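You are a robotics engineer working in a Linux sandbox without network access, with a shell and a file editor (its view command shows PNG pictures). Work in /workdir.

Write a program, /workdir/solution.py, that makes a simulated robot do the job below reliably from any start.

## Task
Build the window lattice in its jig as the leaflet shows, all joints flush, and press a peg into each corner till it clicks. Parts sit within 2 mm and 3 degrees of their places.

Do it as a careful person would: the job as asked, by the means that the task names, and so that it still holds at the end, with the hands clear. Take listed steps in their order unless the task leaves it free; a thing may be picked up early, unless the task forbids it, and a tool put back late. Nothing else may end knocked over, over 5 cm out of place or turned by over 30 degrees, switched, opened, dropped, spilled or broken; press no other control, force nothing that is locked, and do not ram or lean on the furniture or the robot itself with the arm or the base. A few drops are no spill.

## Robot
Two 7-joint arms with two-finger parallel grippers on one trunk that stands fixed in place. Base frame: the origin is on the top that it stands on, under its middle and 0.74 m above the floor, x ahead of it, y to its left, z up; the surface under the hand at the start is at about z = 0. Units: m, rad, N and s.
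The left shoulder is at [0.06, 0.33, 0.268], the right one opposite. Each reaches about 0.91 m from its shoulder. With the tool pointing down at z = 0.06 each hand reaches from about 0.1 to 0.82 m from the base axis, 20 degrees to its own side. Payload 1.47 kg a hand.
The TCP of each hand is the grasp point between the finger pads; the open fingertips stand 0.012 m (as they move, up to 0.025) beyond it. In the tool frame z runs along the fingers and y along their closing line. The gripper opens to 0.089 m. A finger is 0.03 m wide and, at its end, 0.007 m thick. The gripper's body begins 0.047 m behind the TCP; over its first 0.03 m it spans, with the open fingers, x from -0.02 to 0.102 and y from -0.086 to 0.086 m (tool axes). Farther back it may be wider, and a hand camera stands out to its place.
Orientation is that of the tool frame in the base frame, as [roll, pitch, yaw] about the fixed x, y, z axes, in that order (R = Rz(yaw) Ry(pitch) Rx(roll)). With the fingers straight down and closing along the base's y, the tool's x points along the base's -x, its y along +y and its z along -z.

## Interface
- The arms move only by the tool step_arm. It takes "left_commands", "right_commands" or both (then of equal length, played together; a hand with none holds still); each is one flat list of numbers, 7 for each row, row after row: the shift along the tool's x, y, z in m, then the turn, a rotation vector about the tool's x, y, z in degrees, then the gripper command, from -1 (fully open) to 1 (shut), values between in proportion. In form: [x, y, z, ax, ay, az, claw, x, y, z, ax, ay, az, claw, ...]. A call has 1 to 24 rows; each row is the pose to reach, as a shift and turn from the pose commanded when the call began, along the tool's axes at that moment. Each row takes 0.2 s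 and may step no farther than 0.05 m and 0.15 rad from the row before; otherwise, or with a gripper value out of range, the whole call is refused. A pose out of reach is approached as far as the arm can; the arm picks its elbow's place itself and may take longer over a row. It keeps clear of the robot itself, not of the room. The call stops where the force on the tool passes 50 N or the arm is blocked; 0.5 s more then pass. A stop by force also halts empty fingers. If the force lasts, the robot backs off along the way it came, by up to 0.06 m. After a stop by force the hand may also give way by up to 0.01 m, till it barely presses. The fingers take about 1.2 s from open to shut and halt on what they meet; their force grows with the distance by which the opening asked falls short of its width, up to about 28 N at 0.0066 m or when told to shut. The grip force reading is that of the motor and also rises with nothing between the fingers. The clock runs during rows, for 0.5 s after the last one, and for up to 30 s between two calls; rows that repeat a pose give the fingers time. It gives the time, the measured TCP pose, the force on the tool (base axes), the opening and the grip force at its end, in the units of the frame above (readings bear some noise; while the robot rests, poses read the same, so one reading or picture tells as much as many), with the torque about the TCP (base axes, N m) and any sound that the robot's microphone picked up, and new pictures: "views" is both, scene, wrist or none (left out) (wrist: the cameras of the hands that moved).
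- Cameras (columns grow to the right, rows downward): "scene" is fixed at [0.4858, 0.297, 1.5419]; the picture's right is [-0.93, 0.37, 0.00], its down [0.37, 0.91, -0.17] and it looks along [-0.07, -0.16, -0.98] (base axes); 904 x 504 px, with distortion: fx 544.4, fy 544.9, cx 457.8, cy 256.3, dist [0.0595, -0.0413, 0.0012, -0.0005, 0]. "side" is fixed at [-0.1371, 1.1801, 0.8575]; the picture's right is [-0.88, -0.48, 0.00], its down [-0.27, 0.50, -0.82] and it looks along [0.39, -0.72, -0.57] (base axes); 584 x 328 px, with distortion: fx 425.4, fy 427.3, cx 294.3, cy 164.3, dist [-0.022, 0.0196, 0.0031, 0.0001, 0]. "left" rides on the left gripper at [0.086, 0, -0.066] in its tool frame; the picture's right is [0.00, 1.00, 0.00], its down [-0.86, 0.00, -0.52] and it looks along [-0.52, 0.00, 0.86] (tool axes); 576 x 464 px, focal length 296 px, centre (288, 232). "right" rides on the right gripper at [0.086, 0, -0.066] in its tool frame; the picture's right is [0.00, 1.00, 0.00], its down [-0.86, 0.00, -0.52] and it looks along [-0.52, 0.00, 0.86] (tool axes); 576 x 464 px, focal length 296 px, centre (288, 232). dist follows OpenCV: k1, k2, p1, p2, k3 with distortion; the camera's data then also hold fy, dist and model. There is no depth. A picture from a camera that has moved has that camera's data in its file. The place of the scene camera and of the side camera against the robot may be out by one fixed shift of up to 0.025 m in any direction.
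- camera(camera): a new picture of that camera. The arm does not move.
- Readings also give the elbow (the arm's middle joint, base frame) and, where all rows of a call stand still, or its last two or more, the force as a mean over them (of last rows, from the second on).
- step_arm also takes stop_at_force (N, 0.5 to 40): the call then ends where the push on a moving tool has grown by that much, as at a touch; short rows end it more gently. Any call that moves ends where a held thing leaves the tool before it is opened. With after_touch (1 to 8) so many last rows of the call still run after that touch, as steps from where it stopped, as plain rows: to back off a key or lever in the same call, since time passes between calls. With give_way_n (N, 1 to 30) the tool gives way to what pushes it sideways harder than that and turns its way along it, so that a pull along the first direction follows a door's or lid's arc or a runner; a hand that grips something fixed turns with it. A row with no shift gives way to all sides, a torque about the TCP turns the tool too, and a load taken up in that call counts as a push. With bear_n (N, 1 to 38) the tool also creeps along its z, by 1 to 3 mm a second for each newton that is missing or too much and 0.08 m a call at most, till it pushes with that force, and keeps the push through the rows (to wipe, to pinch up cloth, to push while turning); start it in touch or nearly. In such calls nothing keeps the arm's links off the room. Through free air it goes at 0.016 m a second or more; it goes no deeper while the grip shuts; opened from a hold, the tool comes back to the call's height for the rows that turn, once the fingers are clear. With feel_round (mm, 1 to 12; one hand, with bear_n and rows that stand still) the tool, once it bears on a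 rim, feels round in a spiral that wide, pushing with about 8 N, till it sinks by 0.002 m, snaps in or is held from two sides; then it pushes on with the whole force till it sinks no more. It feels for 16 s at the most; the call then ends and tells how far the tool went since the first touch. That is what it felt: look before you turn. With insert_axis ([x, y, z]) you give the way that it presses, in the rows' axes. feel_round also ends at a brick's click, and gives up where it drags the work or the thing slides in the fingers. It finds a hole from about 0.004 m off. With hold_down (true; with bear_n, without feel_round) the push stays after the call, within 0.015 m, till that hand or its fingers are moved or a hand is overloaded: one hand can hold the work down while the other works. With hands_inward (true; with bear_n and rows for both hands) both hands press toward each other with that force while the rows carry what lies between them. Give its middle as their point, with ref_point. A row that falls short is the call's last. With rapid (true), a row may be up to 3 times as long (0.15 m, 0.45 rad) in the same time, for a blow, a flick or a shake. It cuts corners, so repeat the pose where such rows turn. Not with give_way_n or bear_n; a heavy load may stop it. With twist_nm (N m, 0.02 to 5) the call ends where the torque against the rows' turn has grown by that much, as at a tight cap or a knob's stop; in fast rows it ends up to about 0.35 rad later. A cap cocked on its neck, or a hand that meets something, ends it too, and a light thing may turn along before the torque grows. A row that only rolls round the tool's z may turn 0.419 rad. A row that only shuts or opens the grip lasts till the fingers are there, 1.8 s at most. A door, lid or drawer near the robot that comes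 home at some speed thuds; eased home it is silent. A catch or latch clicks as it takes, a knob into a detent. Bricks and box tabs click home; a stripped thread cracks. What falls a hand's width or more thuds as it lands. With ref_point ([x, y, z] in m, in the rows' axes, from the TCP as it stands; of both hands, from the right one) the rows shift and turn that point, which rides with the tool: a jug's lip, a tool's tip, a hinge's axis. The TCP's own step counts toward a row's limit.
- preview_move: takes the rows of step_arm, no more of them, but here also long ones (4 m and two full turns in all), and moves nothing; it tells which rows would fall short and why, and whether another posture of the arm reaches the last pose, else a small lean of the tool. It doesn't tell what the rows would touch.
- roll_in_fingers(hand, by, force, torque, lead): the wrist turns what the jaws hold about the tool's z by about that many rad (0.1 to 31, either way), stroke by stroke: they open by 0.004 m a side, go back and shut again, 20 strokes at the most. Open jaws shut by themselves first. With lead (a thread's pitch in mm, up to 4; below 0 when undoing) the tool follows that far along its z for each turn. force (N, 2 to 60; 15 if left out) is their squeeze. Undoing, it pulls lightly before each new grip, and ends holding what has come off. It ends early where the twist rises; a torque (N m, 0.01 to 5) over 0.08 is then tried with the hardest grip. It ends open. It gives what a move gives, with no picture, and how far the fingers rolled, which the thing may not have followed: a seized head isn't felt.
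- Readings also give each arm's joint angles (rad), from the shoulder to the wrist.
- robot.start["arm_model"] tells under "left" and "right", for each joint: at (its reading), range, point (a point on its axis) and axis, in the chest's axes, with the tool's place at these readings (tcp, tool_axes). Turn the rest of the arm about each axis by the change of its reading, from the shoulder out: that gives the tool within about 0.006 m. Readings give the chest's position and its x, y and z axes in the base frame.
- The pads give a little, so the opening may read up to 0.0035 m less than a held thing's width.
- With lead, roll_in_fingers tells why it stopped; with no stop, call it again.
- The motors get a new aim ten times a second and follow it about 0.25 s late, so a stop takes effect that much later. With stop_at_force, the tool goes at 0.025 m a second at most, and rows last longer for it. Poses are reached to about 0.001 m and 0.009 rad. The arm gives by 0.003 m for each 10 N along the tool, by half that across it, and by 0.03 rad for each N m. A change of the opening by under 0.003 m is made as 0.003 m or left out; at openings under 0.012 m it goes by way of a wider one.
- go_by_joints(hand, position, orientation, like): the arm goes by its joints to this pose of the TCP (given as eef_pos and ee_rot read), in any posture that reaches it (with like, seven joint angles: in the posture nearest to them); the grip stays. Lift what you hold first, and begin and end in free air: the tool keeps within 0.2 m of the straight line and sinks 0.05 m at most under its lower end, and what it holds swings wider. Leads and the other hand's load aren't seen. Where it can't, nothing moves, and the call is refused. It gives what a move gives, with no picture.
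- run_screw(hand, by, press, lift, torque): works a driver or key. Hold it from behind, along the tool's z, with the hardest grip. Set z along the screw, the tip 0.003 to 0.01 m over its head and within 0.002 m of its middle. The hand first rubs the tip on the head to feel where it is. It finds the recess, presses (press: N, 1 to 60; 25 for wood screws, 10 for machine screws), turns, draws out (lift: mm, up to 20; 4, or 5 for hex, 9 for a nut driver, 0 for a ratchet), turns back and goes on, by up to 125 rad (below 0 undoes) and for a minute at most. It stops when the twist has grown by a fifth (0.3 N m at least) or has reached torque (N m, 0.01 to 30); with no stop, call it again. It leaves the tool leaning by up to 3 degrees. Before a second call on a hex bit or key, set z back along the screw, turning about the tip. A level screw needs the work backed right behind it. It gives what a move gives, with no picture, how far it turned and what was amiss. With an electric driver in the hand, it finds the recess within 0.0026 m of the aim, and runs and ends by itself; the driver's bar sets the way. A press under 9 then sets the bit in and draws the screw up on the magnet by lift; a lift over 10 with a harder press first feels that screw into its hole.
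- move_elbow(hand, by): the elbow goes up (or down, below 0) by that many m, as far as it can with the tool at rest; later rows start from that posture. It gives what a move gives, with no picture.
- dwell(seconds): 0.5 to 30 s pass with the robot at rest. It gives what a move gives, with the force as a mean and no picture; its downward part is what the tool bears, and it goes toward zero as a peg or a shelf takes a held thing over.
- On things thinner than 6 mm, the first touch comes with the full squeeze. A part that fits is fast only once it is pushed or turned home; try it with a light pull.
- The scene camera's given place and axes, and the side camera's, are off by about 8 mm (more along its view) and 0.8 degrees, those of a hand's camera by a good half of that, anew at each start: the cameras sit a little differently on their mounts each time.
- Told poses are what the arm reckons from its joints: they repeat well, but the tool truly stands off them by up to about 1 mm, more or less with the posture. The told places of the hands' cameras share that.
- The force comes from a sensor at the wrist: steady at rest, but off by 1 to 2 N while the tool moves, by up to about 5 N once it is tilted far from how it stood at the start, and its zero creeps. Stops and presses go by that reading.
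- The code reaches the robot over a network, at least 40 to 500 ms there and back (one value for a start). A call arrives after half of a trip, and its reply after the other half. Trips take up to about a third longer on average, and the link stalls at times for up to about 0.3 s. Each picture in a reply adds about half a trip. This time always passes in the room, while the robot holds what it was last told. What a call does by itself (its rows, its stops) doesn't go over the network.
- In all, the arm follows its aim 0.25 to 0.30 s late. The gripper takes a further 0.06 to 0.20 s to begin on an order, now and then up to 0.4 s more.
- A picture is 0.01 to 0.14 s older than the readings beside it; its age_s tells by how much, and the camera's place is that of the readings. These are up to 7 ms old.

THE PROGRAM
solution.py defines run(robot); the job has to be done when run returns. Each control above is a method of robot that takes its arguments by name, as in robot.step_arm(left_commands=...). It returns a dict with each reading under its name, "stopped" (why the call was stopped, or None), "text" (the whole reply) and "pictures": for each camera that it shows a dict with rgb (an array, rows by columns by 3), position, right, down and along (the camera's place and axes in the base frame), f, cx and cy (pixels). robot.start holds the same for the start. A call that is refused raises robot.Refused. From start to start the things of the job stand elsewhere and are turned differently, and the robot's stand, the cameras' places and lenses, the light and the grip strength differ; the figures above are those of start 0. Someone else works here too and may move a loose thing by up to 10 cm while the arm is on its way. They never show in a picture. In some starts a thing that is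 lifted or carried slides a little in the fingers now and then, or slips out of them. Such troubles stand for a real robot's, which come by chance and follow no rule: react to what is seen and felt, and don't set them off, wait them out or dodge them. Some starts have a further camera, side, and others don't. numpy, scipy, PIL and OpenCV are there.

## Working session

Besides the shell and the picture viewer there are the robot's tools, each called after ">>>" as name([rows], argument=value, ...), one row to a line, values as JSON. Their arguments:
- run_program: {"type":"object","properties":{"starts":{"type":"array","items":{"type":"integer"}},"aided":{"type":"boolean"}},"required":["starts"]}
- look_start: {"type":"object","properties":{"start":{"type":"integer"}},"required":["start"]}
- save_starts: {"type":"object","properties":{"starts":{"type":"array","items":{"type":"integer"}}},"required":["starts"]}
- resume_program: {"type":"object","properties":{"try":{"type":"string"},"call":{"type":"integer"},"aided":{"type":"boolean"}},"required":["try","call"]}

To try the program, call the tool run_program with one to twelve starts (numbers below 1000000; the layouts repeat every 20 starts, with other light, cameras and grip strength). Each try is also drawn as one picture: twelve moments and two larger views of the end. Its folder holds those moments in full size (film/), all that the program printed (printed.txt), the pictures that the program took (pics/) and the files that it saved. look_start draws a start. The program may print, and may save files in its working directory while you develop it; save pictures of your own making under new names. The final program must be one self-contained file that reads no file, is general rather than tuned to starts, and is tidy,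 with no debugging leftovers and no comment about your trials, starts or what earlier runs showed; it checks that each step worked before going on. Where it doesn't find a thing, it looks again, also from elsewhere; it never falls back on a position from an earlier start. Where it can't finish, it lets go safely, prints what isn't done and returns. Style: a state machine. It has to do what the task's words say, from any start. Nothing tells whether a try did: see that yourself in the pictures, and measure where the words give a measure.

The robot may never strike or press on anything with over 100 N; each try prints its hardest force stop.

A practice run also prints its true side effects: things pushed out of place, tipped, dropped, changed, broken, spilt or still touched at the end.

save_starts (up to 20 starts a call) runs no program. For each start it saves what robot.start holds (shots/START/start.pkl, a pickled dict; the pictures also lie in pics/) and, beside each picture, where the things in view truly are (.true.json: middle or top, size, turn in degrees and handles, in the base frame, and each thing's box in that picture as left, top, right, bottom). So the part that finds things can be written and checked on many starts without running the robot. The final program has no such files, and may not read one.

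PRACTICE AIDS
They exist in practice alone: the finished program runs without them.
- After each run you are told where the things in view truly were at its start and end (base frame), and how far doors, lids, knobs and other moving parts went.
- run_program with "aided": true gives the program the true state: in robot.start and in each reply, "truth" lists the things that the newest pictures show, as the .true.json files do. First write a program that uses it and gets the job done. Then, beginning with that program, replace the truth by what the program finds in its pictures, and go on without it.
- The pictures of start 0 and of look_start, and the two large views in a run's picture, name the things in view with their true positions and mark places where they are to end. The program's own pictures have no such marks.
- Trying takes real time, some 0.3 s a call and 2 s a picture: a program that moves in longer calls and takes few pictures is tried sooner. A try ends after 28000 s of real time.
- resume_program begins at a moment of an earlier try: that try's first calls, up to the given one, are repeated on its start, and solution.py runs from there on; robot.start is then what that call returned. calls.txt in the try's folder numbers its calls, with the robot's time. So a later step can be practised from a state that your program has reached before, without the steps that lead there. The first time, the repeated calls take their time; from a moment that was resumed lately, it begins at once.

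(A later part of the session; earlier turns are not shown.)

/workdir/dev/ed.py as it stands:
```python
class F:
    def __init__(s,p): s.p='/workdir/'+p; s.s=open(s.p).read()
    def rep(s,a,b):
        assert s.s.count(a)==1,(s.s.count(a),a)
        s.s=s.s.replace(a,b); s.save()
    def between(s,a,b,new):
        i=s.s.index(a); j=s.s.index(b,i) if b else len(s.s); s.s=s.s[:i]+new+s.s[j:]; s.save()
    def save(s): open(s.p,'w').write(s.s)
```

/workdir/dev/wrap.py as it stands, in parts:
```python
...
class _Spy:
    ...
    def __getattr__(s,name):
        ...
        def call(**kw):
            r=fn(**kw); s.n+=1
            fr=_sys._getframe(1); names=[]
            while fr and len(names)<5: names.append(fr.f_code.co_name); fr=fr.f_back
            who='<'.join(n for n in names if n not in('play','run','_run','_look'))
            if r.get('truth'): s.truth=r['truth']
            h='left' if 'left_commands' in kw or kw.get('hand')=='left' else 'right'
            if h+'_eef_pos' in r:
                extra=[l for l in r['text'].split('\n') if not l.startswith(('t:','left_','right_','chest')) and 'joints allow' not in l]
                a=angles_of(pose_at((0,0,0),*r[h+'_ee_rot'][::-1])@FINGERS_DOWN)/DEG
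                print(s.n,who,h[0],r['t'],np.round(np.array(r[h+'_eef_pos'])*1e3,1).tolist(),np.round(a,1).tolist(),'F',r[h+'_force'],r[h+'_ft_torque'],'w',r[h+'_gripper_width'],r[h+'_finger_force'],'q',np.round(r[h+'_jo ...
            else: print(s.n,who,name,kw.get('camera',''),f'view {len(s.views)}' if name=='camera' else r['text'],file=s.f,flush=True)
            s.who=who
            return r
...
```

>>> run_program(starts=[1,2,3,4,5,6], aided=true)

```text
start 1: the program ran to its end; ended at 858 s after 578 calls; force stops 0; side effects: none; picture: runs/014_start1/film.png
truly, at the start (base frame, m): lattice stile middle [0.286, 0.103, 0.011], turned -5.0 degrees; lower lattice bar middle [0.423, 0.205, 0.011], turned -178.0 degrees; lower lattice bar middle [0.375, 0.249, 0.011], turned -2.0 degrees; lower lattice bar middle [0.376, 0.425, 0.011], turned 11.0 degrees; lattice stile middle [0.319, 0.16, 0.011], turned 0.0 degrees; lattice rail middle [0.33, -0.265, 0.011], turned -4.0 degrees; cross lattice bar middle [0.315, -0.379, 0.011], turned 3.0 degrees; cross lattice bar middle [0.298, -0.421, 0.011], turned 3.0 degrees; cross lattice bar middle [0.3, -0.479, 0.011], turned 0.0 degrees; cross lattice bar middle [0.373, -0.527, 0.011], turned 1.0 degrees; lattice rail middle [0.334, -0.329, 0.011], turned -1.0 degrees; corner peg middle [0.568, 0.256, 0.008], turned 72.0 degrees; corner peg middle [0.146, 0.254, 0.008], turned 30.0 degrees; corner peg middle [0.141, 0.204, 0.008], turned 75.0 degrees; corner peg middle [0.203, 0.356, 0.008], turned -100.0 degrees; leaflet middle [0.59, -0.103, 0.133], turned -88.0 degrees
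truly, at the end (base frame, m): lattice stile middle [0.323, -0.19, 0.023], turned 0.0 degrees; lower lattice bar middle [0.323, -0.134, 0.023], turned -180.0 degrees; lower lattice bar middle [0.323, -0.08, 0.023], turned 0.0 degrees; lower lattice bar middle [0.323, -0.026, 0.023], turned 0.0 degrees; lattice stile middle [0.323, 0.03, 0.023], turned 0.0 degrees; lattice rail middle [0.435, -0.08, 0.023], turned 90.0 degrees; cross lattice bar middle [0.389, -0.08, 0.023], turned 90.0 degrees; cross lattice bar middle [0.257, -0.08, 0.023], turned 90.0 degrees; cross lattice bar middle [0.345, -0.08, 0.023], turned 90.0 degrees; cross lattice bar middle [0.301, -0.08, 0.023], turned 90.0 degrees; lattice rail middle [0.211, -0.08, 0.023], turned 90.0 degrees; corner peg middle [0.211, -0.19, 0.031], turned -56.0 degrees; corner peg middle [0.146, 0.254, 0.008], turned 30.0 degrees; corner peg middle [0.141, 0.204, 0.008], turned 75.0 degrees; corner peg middle [0.435, -0.19, 0.031], turned -134.0 degrees; slat blank middle [0.332, -0.592, 0.066], turned -90.0 degrees
PICK_BAR: the stile is no longer where it was
CARRY_BAR: the left hand didn't get there (stopped in row 5 (left hand): the held thing left the tool; the commanded pose is now the measured one)
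CARRY_BAR: the left hand didn't get there (stopped in row 5 (left hand): the held thing left the tool; the commanded pose is now the measured one)
FIND_PEG: the left hand didn't get there (stopped in row 7 (left hand): the arm was blocked (arm near the other arm); the commanded pose is now the measured one)
RECOVER: the left hand fell short
FINISH: the left hand fell short

start 2: the program ran to its end; ended at 609 s after 393 calls; force stops 0; side effects: none; picture: runs/014_start2/film.png
truly, at the start (base frame, m): lattice stile middle [0.283, 0.153, 0.011], turned -179.0 degrees; lower lattice bar middle [0.324, 0.27, 0.011], turned 0.0 degrees; lower lattice bar middle [0.392, 0.315, 0.011], turned -2.0 degrees; lower lattice bar middle [0.335, 0.36, 0.011], turned 2.0 degrees; lattice stile middle [0.328, 0.212, 0.011], turned 3.0 degrees; lattice rail middle [0.304, -0.209, 0.011], turned -8.0 degrees; cross lattice bar middle [0.375, -0.322, 0.011], turned -2.0 degrees; cross lattice bar middle [0.385, -0.374, 0.011], turned -1.0 degrees; cross lattice bar middle [0.385, -0.415, 0.011], turned -1.0 degrees; cross lattice bar middle [0.291, -0.478, 0.011], turned -6.0 degrees; lattice rail middle [0.506, -0.279, 0.011], turned -177.0 degrees; corner peg middle [0.162, 0.333, 0.008], turned 126.0 degrees; corner peg middle [0.509, 0.41, 0.008], turned 112.0 degrees; corner peg middle [0.604, 0.384, 0.008], turned 104.0 degrees; corner peg middle [0.27, 0.493, 0.008], turned 61.0 degrees; peg stand middle [0.373, 0.402, 0.011], turned -90.0 degrees
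truly, at the end (base frame, m): lattice stile middle [0.373, -0.14, 0.023], turned 180.0 degrees; lower lattice bar middle [0.373, -0.084, 0.023], turned 0.0 degrees; lower lattice bar middle [0.373, -0.03, 0.023], turned 0.0 degrees; lower lattice bar middle [0.373, 0.024, 0.023], turned 0.0 degrees; lattice stile middle [0.373, 0.08, 0.023], turned 0.0 degrees; lattice rail middle [0.486, -0.031, 0.023], turned 90.0 degrees; cross lattice bar middle [0.375, -0.322, 0.011], turned -2.0 degrees; cross lattice bar middle [0.385, -0.374, 0.011], turned -1.0 degrees; cross lattice bar middle [0.385, -0.415, 0.011], turned -1.0 degrees; cross lattice bar middle [0.291, -0.478, 0.011], turned -6.0 degrees; lattice rail middle [0.506, -0.279, 0.011], turned -177.0 degrees; corner peg middle [0.162, 0.333, 0.008], turned 126.0 degrees; corner peg middle [0.509, 0.41, 0.008], turned 112.0 degrees; corner peg middle [0.604, 0.384, 0.008], turned 104.0 degrees; corner peg middle [0.27, 0.493, 0.008], turned 61.0 degrees; slat blank middle [0.334, -0.542, 0.066], turned -90.0 degrees
SEAT_BAR: the left hand didn't get there (stopped in row 1 (left hand): the held thing left the tool; the commanded pose is now the measured one)
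FIND_BAR: no rail was found
FIND_BAR: no rail was found
FIND_BAR: no rail was found
left to lay: 5 to peg: 4

start 3: the program ran to its end; ended at 700 s after 448 calls; force stops 0; side effects: none; picture: runs/014_start3/film.png
truly, at the start (base frame, m): lattice stile middle [0.383, 0.155, 0.011], turned -5.0 degrees; lower lattice bar middle [0.398, 0.246, 0.011], turned 1.0 degrees; lower lattice bar middle [0.41, 0.292, 0.011], turned 178.0 degrees; lower lattice bar middle [0.415, 0.343, 0.011], turned -6.0 degrees; lattice stile middle [0.325, 0.208, 0.011], turned 0.0 degrees; lattice rail middle [0.357, -0.218, 0.011], turned 1.0 degrees; cross lattice bar middle [0.294, -0.328, 0.011], turned -1.0 degrees; cross lattice bar middle [0.365, -0.37, 0.011], turned 3.0 degrees; cross lattice bar middle [0.371, -0.409, 0.011], turned 1.0 degrees; cross lattice bar middle [0.393, -0.464, 0.011], turned 7.0 degrees; lattice rail middle [0.353, -0.271, 0.011], turned 0.0 degrees; corner peg middle [0.216, 0.365, 0.008], turned 128.0 degrees; corner peg middle [0.111, 0.186, 0.008], turned -66.0 degrees; corner peg middle [0.446, 0.505, 0.008], turned -69.0 degrees; corner peg middle [0.197, 0.416, 0.008], turned -26.0 degrees; leaflet middle [0.641, 0.007, 0.133], turned -91.0 degrees
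truly, at the end (base frame, m): lattice stile middle [0.373, -0.14, 0.023], turned 0.0 degrees; lower lattice bar middle [0.373, -0.084, 0.023], turned 0.0 degrees; lower lattice bar middle [0.373, -0.03, 0.023], turned -180.0 degrees; lower lattice bar middle [0.373, 0.024, 0.023], turned 0.0 degrees; lattice stile middle [0.373, 0.08, 0.023], turned 0.0 degrees; lattice rail middle [0.485, -0.03, 0.023], turned 90.0 degrees; cross lattice bar middle [0.44, -0.03, 0.023], turned 90.0 degrees; cross lattice bar middle [0.308, -0.03, 0.023], turned 90.0 degrees; cross lattice bar middle [0.396, -0.03, 0.023], turned 90.0 degrees; cross lattice bar middle [0.352, -0.03, 0.023], turned 90.0 degrees; lattice rail middle [0.261, -0.03, 0.023], turned 90.0 degrees; corner peg middle [0.31, 0.296, 0.008], turned -54.0 degrees; corner peg middle [0.111, 0.186, 0.008], turned -66.0 degrees; corner peg middle [0.446, 0.505, 0.008], turned -69.0 degrees; corner peg middle [0.197, 0.416, 0.008], turned -26.0 degrees; peg stand middle [0.373, 0.402, 0.011], turned -90.0 degrees
PICK_BAR: the cross bar is no longer where it was
LAY_OUT_PEG: the left hand fell short
RECOVER: the left hand fell short
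FINISH: the left hand fell short

start 4: the program ran to its end; ended at 986 s after 660 calls; force stops 0; side effects: none; picture: runs/014_start4/film.png
truly, at the start (base frame, m): lattice stile middle [0.306, 0.099, 0.011], turned -1.0 degrees; lower lattice bar middle [0.324, 0.201, 0.011], turned -3.0 degrees; lower lattice bar middle [0.289, 0.247, 0.011], turned 2.0 degrees; lower lattice bar middle [0.341, 0.288, 0.011], turned -3.0 degrees; lattice stile middle [0.286, 0.152, 0.011], turned 3.0 degrees; lattice rail middle [0.329, -0.275, 0.011], turned -2.0 degrees; cross lattice bar middle [0.316, -0.362, 0.011], turned -3.0 degrees; cross lattice bar middle [0.295, -0.4, 0.011], turned 0.0 degrees; cross lattice bar middle [0.238, -0.441, 0.011], turned -4.0 degrees; cross lattice bar middle [0.342, -0.499, 0.011], turned 8.0 degrees; lattice rail middle [0.319, -0.32, 0.011], turned 0.0 degrees; corner peg middle [0.209, 0.412, 0.008], turned -67.0 degrees; corner peg middle [0.508, 0.377, 0.008], turned 4.0 degrees; corner peg middle [0.229, 0.337, 0.023], turned 36.0 degrees; corner peg middle [0.435, 0.356, 0.008], turned -137.0 degrees; leaflet middle [0.589, -0.094, 0.133], turned -92.0 degrees
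truly, at the end (base frame, m): lattice stile middle [0.323, -0.19, 0.023], turned 0.0 degrees; lower lattice bar middle [0.323, -0.134, 0.023], turned 0.0 degrees; lower lattice bar middle [0.323, -0.08, 0.023], turned 0.0 degrees; lower lattice bar middle [0.323, -0.026, 0.023], turned 0.0 degrees; lattice stile middle [0.323, 0.03, 0.023], turned 0.0 degrees; lattice rail middle [0.435, -0.08, 0.023], turned 90.0 degrees; cross lattice bar middle [0.389, -0.08, 0.023], turned 90.0 degrees; cross lattice bar middle [0.257, -0.08, 0.023], turned 90.0 degrees; cross lattice bar middle [0.345, -0.08, 0.023], turned 90.0 degrees; cross lattice bar middle [0.301, -0.08, 0.023], turned 90.0 degrees; lattice rail middle [0.211, -0.08, 0.023], turned 90.0 degrees; corner peg middle [0.211, -0.19, 0.031], turned 101.0 degrees; corner peg middle [0.435, -0.19, 0.031], turned -123.0 degrees; corner peg middle [0.229, 0.337, 0.023], turned 36.0 degrees; corner peg middle [0.435, 0.356, 0.008], turned -137.0 degrees; slat blank middle [0.332, -0.592, 0.066], turned -90.0 degrees
CARRY_BAR: the right hand didn't get there (stopped in row 5 (right hand): the held thing left the tool; the commanded pose is now the measured one)
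PICK_BAR: the rail is no longer where it was
CARRY_BAR: the right hand didn't get there (stopped in row 5 (right hand): the held thing left the tool; the commanded pose is now the measured one)
CARRY_BAR: the right hand didn't get there (stopped in row 5 (right hand): the held thing left the tool; the commanded pose is now the measured one)
CARRY_PEG: the left hand didn't get there (stopped in row 20 (left hand): the held thing left the tool; the commanded pose is now the measured one)
PICK_PEG: the peg is out of reach
FIND_PEG: the left hand didn't get there (stopped in row 7 (left hand): the arm was blocked (arm near the other arm); the commanded pose is now the measured one)
RECOVER: the left hand fell short
FINISH: the left hand fell short

start 5: the program ran to its end; ended at 1166 s after 648 calls; force stops 0; side effects: none; picture: runs/014_start5/film.png
truly, at the start (base frame, m): lattice stile middle [0.37, 0.261, 0.011], turned 0.0 degrees; lower lattice bar middle [0.391, 0.351, 0.011], turned -179.0 degrees; lower lattice bar middle [0.31, 0.422, 0.011], turned 1.0 degrees; lower lattice bar middle [0.398, 0.454, 0.011], turned 0.0 degrees; lattice stile middle [0.374, 0.308, 0.011], turned -3.0 degrees; lattice rail middle [0.307, -0.127, 0.011], turned -5.0 degrees; cross lattice bar middle [0.38, -0.216, 0.011], turned -2.0 degrees; cross lattice bar middle [0.412, -0.272, 0.011], turned -1.0 degrees; cross lattice bar middle [0.378, -0.318, 0.011], turned 0.0 degrees; cross lattice bar middle [0.351, -0.388, 0.011], turned 3.0 degrees; lattice rail middle [0.431, -0.178, 0.011], turned -179.0 degrees; corner peg middle [0.497, 0.569, 0.008], turned 164.0 degrees; corner peg middle [0.536, 0.415, 0.008], turned 29.0 degrees; corner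 peg middle [0.313, 0.22, 0.007], turned 110.0 degrees; corner peg middle [0.247, 0.51, 0.008], turned -30.0 degrees; peg stand middle [0.373, 0.502, 0.011], turned -90.0 degrees
truly, at the end (base frame, m): lattice stile middle [0.373, -0.04, 0.023], turned 0.0 degrees; lower lattice bar middle [0.373, 0.016, 0.023], turned 180.0 degrees; lower lattice bar middle [0.373, 0.07, 0.023], turned 0.0 degrees; lower lattice bar middle [0.373, 0.124, 0.023], turned 0.0 degrees; lattice stile middle [0.373, 0.18, 0.023], turned 0.0 degrees; lattice rail middle [0.485, 0.07, 0.023], turned 90.0 degrees; cross lattice bar middle [0.439, 0.07, 0.023], turned 90.0 degrees; cross lattice bar middle [0.307, 0.07, 0.023], turned 90.0 degrees; cross lattice bar middle [0.395, 0.07, 0.023], turned 90.0 degrees; cross lattice bar middle [0.351, 0.07, 0.023], turned 90.0 degrees; lattice rail middle [0.261, 0.07, 0.023], turned -90.0 degrees; corner peg middle [0.261, -0.04, 0.031], turned -56.0 degrees; corner peg middle [0.485, -0.04, 0.031], turned -102.0 degrees; corner peg middle [0.261, 0.18, 0.031], turned -78.0 degrees; corner peg middle [0.485, 0.18, 0.031], turned -101.0 degrees; slat blank middle [0.334, -0.442, 0.066], turned -90.0 degrees
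left to lay: 0 to peg: 0

start 6: the program ran to its end; ended at 1111 s after 681 calls; force stops 0; side effects: none; picture: runs/014_start6/film.png
truly, at the start (base frame, m): lattice stile middle [0.366, 0.265, 0.011], turned -178.0 degrees; lower lattice bar middle [0.367, 0.357, 0.011], turned -1.0 degrees; lower lattice bar middle [0.396, 0.395, 0.011], turned -3.0 degrees; lower lattice bar middle [0.334, 0.45, 0.011], turned 0.0 degrees; lattice stile middle [0.376, 0.312, 0.011], turned 0.0 degrees; lattice rail middle [0.329, -0.113, 0.011], turned 4.0 degrees; cross lattice bar middle [0.331, -0.217, 0.011], turned 174.0 degrees; cross lattice bar middle [0.361, -0.266, 0.011], turned -3.0 degrees; cross lattice bar middle [0.314, -0.319, 0.011], turned 2.0 degrees; cross lattice bar middle [0.447, -0.36, 0.011], turned 177.0 degrees; lattice rail middle [0.369, -0.17, 0.011], turned 0.0 degrees; corner peg middle [0.362, 0.578, 0.008], turned 157.0 degrees; corner peg middle [0.483, 0.5, 0.008], turned -71.0 degrees; corner peg middle [0.588, 0.505, 0.008], turned -88.0 degrees; corner peg middle [0.163, 0.505, 0.008], turned -59.0 degrees; peg stand middle [0.373, 0.502, 0.011], turned -90.0 degrees
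truly, at the end (base frame, m): lattice stile middle [0.373, -0.04, 0.023], turned 180.0 degrees; lower lattice bar middle [0.373, 0.016, 0.023], turned 0.0 degrees; lower lattice bar middle [0.373, 0.07, 0.023], turned 0.0 degrees; lower lattice bar middle [0.373, 0.124, 0.023], turned 0.0 degrees; lattice stile middle [0.373, 0.18, 0.023], turned 0.0 degrees; lattice rail middle [0.485, 0.07, 0.023], turned 90.0 degrees; cross lattice bar middle [0.439, 0.07, 0.023], turned -90.0 degrees; cross lattice bar middle [0.307, 0.07, 0.023], turned 90.0 degrees; cross lattice bar middle [0.395, 0.07, 0.023], turned 90.0 degrees; cross lattice bar middle [0.351, 0.07, 0.023], turned -90.0 degrees; lattice rail middle [0.261, 0.07, 0.023], turned 90.0 degrees; corner peg middle [0.485, -0.04, 0.031], turned -56.0 degrees; corner peg middle [0.261, 0.18, 0.031], turned 5.0 degrees; corner peg middle [0.261, -0.04, 0.031], turned -30.0 degrees; corner peg middle [0.485, 0.18, 0.031], turned -56.0 degrees; slat blank middle [0.334, -0.442, 0.066], turned -90.0 degrees
left to lay: 0 to peg: 0
```

```bash
cd /workdir; sed -i "s/ and 'joints allow' not in l\]/ and 'joints allow' not in l and 'stops so far' not in l]/" dev/wrap.py; grep -h "touched\|press<\|depth\|True$\|False$" runs/014_start[56]/trace.txt | sed 's/ w 0.*q \[[^]]*\]//' | cut -c1-150 | head -70
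```

```text
  .. depth (0, 0) 7.44
  .. touched 6.66
456 press<press_peg l 840.0 [484.2, -40.3, 77.6] [90.1, -0.1, -0.3] F [0.4, -0.1, 3.7] [-0.01, -0.06, 0.0]  
457 press<press_peg l 841.2 [484.0, -40.5, 77.3] [90.1, -0.0, -0.4] F [-0.3, 0.5, 8.6] [0.02, -0.09, 0.0]  
458 press<press_peg l 842.5 [483.9, -40.0, 76.4] [90.1, 0.1, -0.5] F [-0.4, 0.4, 11.7] [0.04, -0.08, 0.0]  
459 press<press_peg l 843.9 [483.2, -38.9, 72.8] [90.1, 0.1, -0.6] F [0.1, 1.9, 11.0] [0.01, -0.09, 0.01]  
460 press<press_peg l 845.2 [483.0, -38.6, 71.1] [90.1, 0.2, -0.7] F [0.6, 1.2, 12.6] [0.01, -0.08, 0.01]  heard: snap
  .. pressed -0.64 True
  .. depth (0, 0) 8.12
  .. touched 5.87
511 press<press_peg l 937.4 [260.3, -40.1, 76.3] [135.1, -0.1, 0.2] F [-0.6, 1.3, 6.1] [0.05, 0.01, 0.0]  
512 press<press_peg l 938.7 [260.3, -40.0, 76.0] [135.1, -0.0, 0.2] F [-0.7, 0.6, 9.6] [0.04, 0.03, 0.0]  
513 press<press_peg l 940.1 [260.1, -39.6, 73.1] [135.1, 0.1, -0.0] F [-0.9, 0.7, 10.7] [0.05, 0.0, 0.01]  
514 press<press_peg l 941.4 [260.0, -39.3, 71.0] [135.1, 0.2, -0.0] F [-0.2, 1.1, 12.9] [0.02, -0.02, 0.0]  heard: snap
  .. pressed -0.83 True
  .. depth (0, 0) 6.7
  .. touched 12.93
564 press<press_peg l 1027.1 [483.6, 180.3, 83.5] [89.9, 0.3, -0.1] F [-0.3, 0.5, 5.6] [0.04, -0.03, 0.0]  
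565 press<press_peg l 1028.4 [482.9, 180.5, 80.8] [89.9, 0.3, -0.2] F [-0.2, 0.2, 5.8] [0.01, -0.01, 0.01]  
566 press<press_peg l 1029.7 [482.0, 180.9, 78.5] [89.9, 0.3, -0.2] F [-0.3, -0.2, 6.1] [0.0, -0.04, 0.0]  
567 press<press_peg l 1031.0 [481.8, 180.6, 77.5] [89.9, 0.3, -0.3] F [-0.1, 0.2, 9.7] [0.01, -0.04, 0.01]  
568 press<press_peg l 1032.3 [481.7, 180.7, 76.6] [89.9, 0.3, -0.4] F [-0.9, -0.1, 14.4] [0.02, -0.04, 0.02]  
569 press<press_peg l 1033.6 [481.7, 180.8, 76.0] [89.9, 0.4, -0.6] F [-1.1, 0.1, 18.6] [0.01, -0.03, 0.01]  
570 press<press_peg l 1034.9 [481.2, 180.9, 71.7] [89.8, 0.4, -0.7] F [0.8, -1.0, 14.7] [-0.03, -0.11, 0.01]  heard: snap
  .. pressed 0.03 True
  .. depth (0, 0) 7.42
  .. touched 6.14
637 press<press_peg l 1151.5 [260.2, 180.0, 76.8] [135.2, 0.1, -0.0] F [-0.8, 0.3, 6.6] [0.1, 0.05, 0.0]  
638 press<press_peg l 1152.8 [260.2, 180.0, 76.7] [135.1, 0.3, -0.1] F [-0.2, 0.0, 10.5] [0.08, 0.03, 0.01]  
639 press<press_peg l 1154.1 [259.3, 180.8, 73.4] [135.2, -0.0, -0.1] F [0.0, 1.5, 11.3] [0.12, 0.01, 0.01]  
640 press<press_peg l 1155.4 [259.2, 181.1, 71.3] [135.2, 0.1, -0.1] F [0.3, 1.4, 12.9] [0.07, 0.0, 0.01]  heard: snap
  .. pressed -0.46 True
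  .. depth (0, 0) 6.86
  .. touched 12.82
475 press<press_peg l 781.8 [485.6, -39.9, 84.1] [90.1, -0.0, 0.0] F [-0.2, -0.4, 5.5] [-0.01, 0.07, 0.0]  
476 press<press_peg l 782.9 [484.6, -39.2, 80.5] [90.1, -0.0, 0.0] F [0.5, -0.4, 4.5] [-0.06, 0.08, 0.0]  
477 press<press_peg l 784.1 [483.4, -38.7, 78.2] [90.2, 0.1, -0.0] F [1.2, -0.6, 5.1] [-0.05, 0.06, 0.01]  
478 press<press_peg l 785.2 [484.1, -38.9, 77.5] [90.1, 0.2, -0.1] F [0.4, -1.2, 9.3] [-0.05, 0.08, 0.01]  
479 press<press_peg l 786.4 [484.0, -39.0, 76.8] [90.1, 0.3, -0.3] F [0.2, -0.8, 12.4] [-0.01, 0.07, 0.01]  
480 press<press_peg l 787.6 [484.0, -38.7, 76.3] [90.1, 0.4, -0.4] F [0.2, -0.9, 15.0] [-0.05, 0.08, 0.01]  
481 press<press_peg l 788.8 [483.4, -38.7, 72.3] [90.1, 0.5, -0.5] F [2.0, -2.2, 12.5] [-0.1, 0.01, 0.0]  heard: snap
  .. pressed 0.82 True
  .. depth (0, 0) 9.56
  .. touched 8.68
531 press<press_peg l 874.3 [261.0, -38.5, 77.8] [134.9, 0.1, 0.4] F [0.7, -0.4, 0.5] [0.02, 0.08, 0.0]  
532 press<press_peg l 875.4 [261.2, -39.2, 77.6] [134.9, 0.3, 0.4] F [0.2, 0.1, 6.3] [0.0, 0.08, 0.0]  
533 press<press_peg l 876.6 [260.9, -39.3, 76.1] [134.9, 0.4, 0.4] F [0.1, 0.8, 10.2] [-0.02, 0.08, 0.01]  
534 press<press_peg l 877.8 [260.4, -38.3, 72.8] [134.9, 0.4, 0.4] F [-0.6, 0.8, 10.6] [0.0, 0.06, -0.01]  
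535 press<press_peg l 878.9 [260.0, -38.0, 71.1] [134.9, 0.6, 0.4] F [0.2, -0.4, 12.8] [-0.06, 0.06, -0.01]  heard: snap
  .. pressed -0.32 True
  .. depth (0, 0) 7.04
  .. touched 6.74
585 press<press_peg l 962.4 [485.2, 179.8, 77.3] [89.9, -0.2, -0.3] F [0.8, -0.6, 4.2] [0.03, 0.09, 0.01]  
586 press<press_peg l 963.6 [485.4, 179.7, 77.0] [89.9, -0.2, -0.4] F [0.2, -0.3, 9.7] [0.04, 0.13, 0.0]  
587 press<press_peg l 964.8 [485.4, 180.0, 76.2] [89.9, -0.2, -0.5] F [-0.2, -0.1, 13.4] [0.01, 0.14, 0.0]  
588 press<press_peg l 965.9 [483.7, 180.2, 71.5] [89.9, -0.2, -0.6] F [0.3, -0.2, 10.9] [-0.04, 0.06, 0.0]  heard: snap
  .. pressed 0.04 True
  .. depth (0, 0) 10.35
  .. touched 6.5
670 press<press_peg l 1096.4 [260.3, 180.8, 76.3] [135.1, 0.1, -0.0] F [-0.1, 0.4, 3.7] [0.0, 0.07, 0.01]  
671 press<press_peg l 1097.6 [260.3, 181.5, 75.4] [135.1, 0.2, -0.0] F [-1.1, 0.9, 10.3] [0.04, 0.05, 0.0]  
672 press<press_peg l 1098.7 [259.8, 181.6, 72.8] [135.1, 0.3, -0.1] F [0.3, 0.1, 10.7] [0.03, 0.14, 0.01]  
673 press<press_peg l 1099.9 [259.6, 182.1, 71.2] [135.1, 0.5, 0.0] F [0.3, -1.0, 12.7] [-0.03, 0.1, 0.0]  heard: snap
  .. pressed -0.2 True
```

```bash
cd /workdir && for s in 1 3; do echo == $s; tail -22 runs/014_start$s/trace.txt | grep -v "look<" | sed 's/ F \[[^]]*\] \[[^]]*\]//; s/stops so far: [0-9]*//' | cut -c1-290; done
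```

```text
== 1
  .. STATE PRESS_PEG @567
568 move<press_peg l 846.6 [224.6, -203.6, 96.2] [134.9, -32.8, -0.0] w 0.0228 0.1 q [0.8, 1.1, 0.8, 1.0, -0.4, 1.7, 0.7]  
569 move<press_peg l 848.2 [211.8, -188.7, 95.7] [135.0, -0.2, -0.1] w 0.0 23.0 q [0.5, 0.6, 0.9, 1.9, -0.6, 0.9, 0.9]  
570 feel<press_peg l 850.4 [211.6, -190.0, 77.8] [135.0, -0.1, -0.1] w 0.0 22.5 q [0.5, 0.6, 0.9, 1.9, -0.6, 0.9, 0.9] {'stop_at_force': 4} stopped in row 7 (left hand): force
  .. touched 6.23
571 press<press_peg l 851.4 [210.8, -189.1, 77.3] [135.0, -0.0, -0.1] w 0.0 21.7 q [0.5, 0.6, 0.9, 1.9, -0.6, 0.9, 0.9]  
572 press<press_peg l 852.5 [210.7, -189.5, 76.9] [134.9, 0.1, -0.0] w 0.0 21.9 q [0.5, 0.6, 0.9, 1.9, -0.6, 0.9, 0.9]  
573 press<press_peg l 853.5 [210.8, -188.7, 75.3] [135.0, 0.2, -0.1] w 0.0 22.1 q [0.5, 0.6, 0.9, 1.9, -0.6, 0.9, 0.9]  
574 press<press_peg l 854.5 [210.6, -188.2, 72.3] [135.0, 0.4, -0.0] w 0.0 21.8 q [0.5, 0.6, 0.9, 1.9, -0.6, 0.9, 0.9]  heard: snap
  .. pressed 0.73 True
  .. STATE CHOOSE @574
  .. STATE FIND_PEG @574
575 move<rise<approach<travel l 856.4 [208.7, -186.0, 151.3] [135.0, 0.2, 0.1] w 0.0888 0.0 q [0.5, 0.5, 1.0, 1.9, -0.4, 1.0, 0.8]   stopped in row 7 (left hand): the arm was blocked (arm near the other arm)
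  >> FIND_PEG: the left hand didn't get there (stopped in row 7 (left hand): the arm was blocked (arm near the other arm); the commanded pose is now the measured one)
  .. STATE RECOVER @575
577 move<rise<recover l 857.4 [208.9, -185.3, 154.1] [135.0, 0.1, 0.1] w 0.0888 0.1 q [0.5, 0.5, 1.0, 1.9, -0.4, 1.0, 0.8]  left hand out of reach, approached as far as the arm can: row 1 (row 1: the arm would meet the other arm; short by 0.01 m and 0.0 rad) 
  >> RECOVER: the left hand fell short
  .. STATE FINISH @577
578 move<rise<approach<travel l 858.2 [208.9, -185.5, 155.7] [135.0, 0.1, 0.1] w 0.0888 0.0 q [0.5, 0.5, 1.0, 1.9, -0.4, 1.0, 0.8]  left hand out of reach, approached as far as the arm can: row 1 (row 1: the arm would meet the other arm; short by 0.014 m and 0.0 rad) 
  >> FINISH: the left hand fell short
== 3
  .. peg [220.96 357.35   7.66] [127.62   0.07   0.  ] 0.96
  .. STATE LAY_OUT_PEG @434
435 move<rise<approach<take_peg l 672.6 [220.5, 389.5, 179.3] [89.9, 15.0, -0.2] w 0.0239 0.1 q [-0.8, -1.0, 0.1, 2.9, 0.3, 1.4, -2.4]  
436 swing<approach<take_peg<<genexpr><lay_out_peg l 679.0 [222.4, 355.6, 179.2] [-52.3, 29.9, 0.0] w 0.0239 0.0 q [0.2, -0.7, 0.0, 2.8, -0.3, 1.5, 2.6] {'hand': 'left', 'position': [0.22250819555146245, 0.3553325250975404, 0.1794], 'orientation': [3.141592653589793, -0.5235987755982988, 2.
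437 can_reach<approach<take_peg<<genexpr><lay_out_peg preview_move  every row is in reach
438 move<approach<take_peg<<genexpr> l 680.4 [222.6, 355.2, 74.8] [-52.3, 30.2, -0.1] w 0.0239 0.2 q [0.2, -0.5, 0.1, 3.0, -0.3, 1.1, 2.7]  
  .. check [ 0.19 -0.61 -0.49  0.    0.24  1.18] 0.98 0.93
440 settle<take_peg<<genexpr><lay_out_peg l 682.2 [222.4, 355.0, 74.9] [-52.3, 29.9, 0.0] w 0.0239 0.1 q [0.2, -0.5, 0.1, 3.0, -0.3, 1.1, 2.7]  
441 feel<take_peg<<genexpr><lay_out_peg l 685.3 [222.5, 355.3, 29.5] [-52.3, 29.9, 0.0] w 0.0239 0.1 q [0.1, -0.2, 0.1, 3.0, -0.4, 0.9, 2.8] {'stop_at_force': 4} 
442 grip<take_peg<<genexpr><lay_out_peg l 686.8 [222.7, 355.2, 29.5] [-52.3, 29.9, 0.0] w 0.0161 28.2 q [0.1, -0.2, 0.1, 3.0, -0.4, 0.9, 2.8]  
443 move<lay_out_peg l 691.9 [298.5, 290.2, 80.0] [-144.1, 30.3, 0.1] w 0.0161 27.7 q [1.1, -1.0, -0.8, 3.2, -1.4, 1.1, 2.0]  left hand out of reach, approached as far as the arm can: row 17 (row 17: the arm would meet the robot's body; short by 0.004 m and 0.052 rad)
  >> LAY_OUT_PEG: the left hand fell short
  .. STATE RECOVER @443
445 feel<recover l 695.9 [299.0, 289.9, 29.4] [-144.0, 30.3, 0.1] w 0.0161 28.3 q [1.3, -0.6, -1.1, 3.1, -1.7, 0.9, 2.3] {'stop_at_force': 3} stopped in row 16 (left hand): force
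446 grip<let_go<recover l 697.5 [299.0, 290.1, 29.4] [-144.0, 30.3, 0.1] w 0.0229 0.0 q [1.3, -0.6, -1.1, 3.1, -1.7, 0.9, 2.3]  
447 move<rise<recover l 698.6 [290.1, 284.9, 46.2] [-144.0, 30.3, 0.1] w 0.0229 0.0 q [1.2, -0.8, -1.0, 3.2, -1.6, 1.0, 2.2]  left hand out of reach, approached as far as the arm can: row 2 (row 2: the arm would meet the robot's body; short by 0.01 m and 0.0 rad)
  >> RECOVER: the left hand fell short
  .. STATE FINISH @447
448 move<rise<approach<travel l 700.1 [290.2, 284.8, 46.2] [-144.0, 30.3, 0.1] w 0.0887 0.0 q [1.2, -0.8, -1.0, 3.2, -1.6, 1.0, 2.2]  left hand out of reach, approached as far as the arm can: row 1 (row 1: the arm would meet the robot's body; short by 0.015 m and 0.0 rad)
  >> FINISH: the left hand fell short
```

```bash
cd /workdir && for s in 1 2 4; do echo == $s; grep -B2 -A22 "(stopped in.*held thing left" runs/014_start$s/trace.txt | grep "held thing left the tool$\|held thing left the tool \|\.\. survey\|\.\. fine\|\.\. peg\|\.\. held" | sed 's/ F \[[^]]*\] \[[^]]*\]//; s/stops so far: [0-9]*//; s/ q \[[^]]*\]//' | cut -c1-220; done; grep -B12 "PICK_PEG: the peg is out" runs/014_start4/trace.txt | grep -v swing| cut -c1-260
```

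```text
== 1
119 move<carry_bar l 151.9 [322.8, 159.9, 81.3] [180.0, -0.0, -0.1] w 0.0 14.6  stopped in row 5 (left hand): the held thing left the tool
  .. survey [317.93 167.65  10.08] 0.98/0 [ 322.6  -191.25   22.24] 0.93/0 [ 235.85 -184.57   35.5 ] 0.24/0 [195.94 160.06  10.22] 0.20/0
  .. fine [318.16 167.27  10.02] [3.31 0.02 0.13] 0.87 0
236 move<carry_bar l 339.1 [323.6, 172.4, 83.5] [-179.9, 0.1, 0.2] w 0.0 22.7  stopped in row 5 (left hand): the held thing left the tool
  .. survey [322.64 -80.86  20.56] 0.96/0 [ 322.83 -135.46   20.74] 0.96/0 [322.96 200.78  10.61] 0.97/0 [ 190.79 -137.91   11.82] 0.21/0 [194.14 201.04  11.78] 0.29/0
  .. fine [323.01 200.13  10.32] [-0.46 -0.07  0.  ] 0.89 0
== 2
  .. held [-0.11  0.32 -7.49 -0.02  5.28  3.69] 0.96 jig [-0.13  0.65 -0.34 -0.21 -0.04 -0.06] 0.92
170 move<seat_bar l 270.2 [372.5, -30.3, 81.3] [-179.8, -0.1, -0.1] w 0.0 21.3  stopped in row 1 (left hand): the held thing left the tool
  .. survey [374.08 -31.24  19.7 ] 1.00/0 [374.21 -86.09  20.39] 0.93/0 [335.45 360.01   9.95] 1.00/0 [250.5  347.    24.18] 0.35/0
  .. fine [373.57 -30.8   21.82] [ 0.13 -0.08  0.03] 0.88 0
== 4
258 move<carry_bar r 386.1 [349.5, -320.2, 85.3] [180.0, -0.0, 0.4] w 0.0 13.5  stopped in row 5 (right hand): the held thing left the tool
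  .. survey [ 318.86 -323.42   11.45] 0.89/0 [ 329.11 -191.66    7.5 ] 0.70/0 [435.22 -80.56  22.56] 0.95/0 [329.97  39.26   1.6 ] 0.63/0 [ 101.58 -314.41   33.72] 0.34/0 [ 334.76 -192.83   11.47] 0.52/0
  .. fine [ 319.08 -323.25   11.19] [ 0.73  0.17 -0.08] 1.0 0
330 move<carry_bar r 492.2 [349.6, -364.0, 80.8] [176.8, 0.2, -0.4] w 0.0 20.5  stopped in row 5 (right hand): the held thing left the tool
  .. survey [ 314.82 -361.19   12.85] 1.00/0 [ 294.7  -399.73   13.07] 1.00/0 [ 342.26 -498.77   12.4 ] 0.74/0 [ 340.75 -448.42   11.13] 0.60/0 [ 222.07 -353.54   18.04] 0.36/0 [ 235.21 -510.41   17.38] 0.36/0 [ 293.38 -
  .. fine [ 314.83 -361.51   11.52] [-3.22  0.06 -0.28] 0.97 0
386 move<carry_bar r 577.3 [343.1, -400.0, 80.1] [180.0, -0.2, 0.3] w 0.0 22.9  stopped in row 5 (right hand): the held thing left the tool
  .. survey [389.29 -80.4   22.08] 0.99/0 [ 296.61 -399.88   13.12] 1.00/0 [ 342.25 -499.03   12.16] 0.73/0 [ 339.61 -448.4    11.55] 0.60/0 [ 181.46 -396.47   20.21] 0.54/0 [ 296.62 -400.09   12.73] 1.00/0 [389.    19.6
  .. fine [ 296.21 -400.44   12.01] [0.25 0.07 0.13] 1.0 0
583 move<carry_peg l 882.8 [402.5, 123.3, 94.4] [135.0, -33.1, -0.3] w 0.0 17.8  stopped in row 20 (left hand): the held thing left the tool
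  .. survey [223.26 339.83   7.81] 0.90 [441.23 361.22   8.  ] 0.88 [356.75 122.8    8.  ] 0.86 [340.34 123.44   9.32] 0.72 [259.99 601.59   7.99] 0.68 [220.18 635.6    8.66] 0.56
  .. peg [228.77 336.64  29.72] [ 51.57  89.98 -86.2 ] 0.93
589 can_reach<approach<travel<survey<find_peg preview_move  every row is in reach
590 move<approach<travel<survey l 891.1 [350.1, 304.2, 356.7] [90.1, 21.9, 0.0] F [0.2, 0.6, -0.4] [-0.07, 0.06, 0.01] w 0.0883 0.0 q [-0.2, -0.6, -0.0, 2.3, 0.4, 1.6, -1.8]  
591 look<survey<find_peg camera left view 107
  .. survey [223.26 339.83   7.81] 0.90 [441.23 361.22   8.  ] 0.88 [356.75 122.8    8.  ] 0.86 [340.34 123.44   9.32] 0.72 [259.99 601.59   7.99] 0.68 [220.18 635.6    8.66] 0.56
593 can_reach<approach<look_closely<examine_peg<find_peg preview_move  every row is in reach
594 move<approach<look_closely<examine_peg l 897.6 [223.1, 410.1, 87.7] [89.8, 33.1, -0.1] F [-0.4, 1.0, -0.5] [-0.12, -0.04, 0.04] w 0.0883 0.1 q [-0.8, -0.4, -0.1, 2.9, 0.4, 1.1, -2.7]  
595 look<look_closely<examine_peg<find_peg camera left view 108
596 move<look_closely<examine_peg<find_peg l 899.0 [223.6, 363.7, 104.6] [90.1, 14.7, 0.3] F [0.1, -0.1, -0.1] [0.03, 0.04, 0.01] w 0.0883 0.0 q [-0.7, -1.0, 0.2, 3.1, 0.4, 1.2, -2.3]  
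597 look<look_closely<examine_peg<find_peg camera left view 109
  .. peg [228.77 336.64  29.72] [ 51.57  89.98 -86.2 ] 0.93
  .. STATE PICK_PEG @597
  >> PICK_PEG: the peg is out of reach
```

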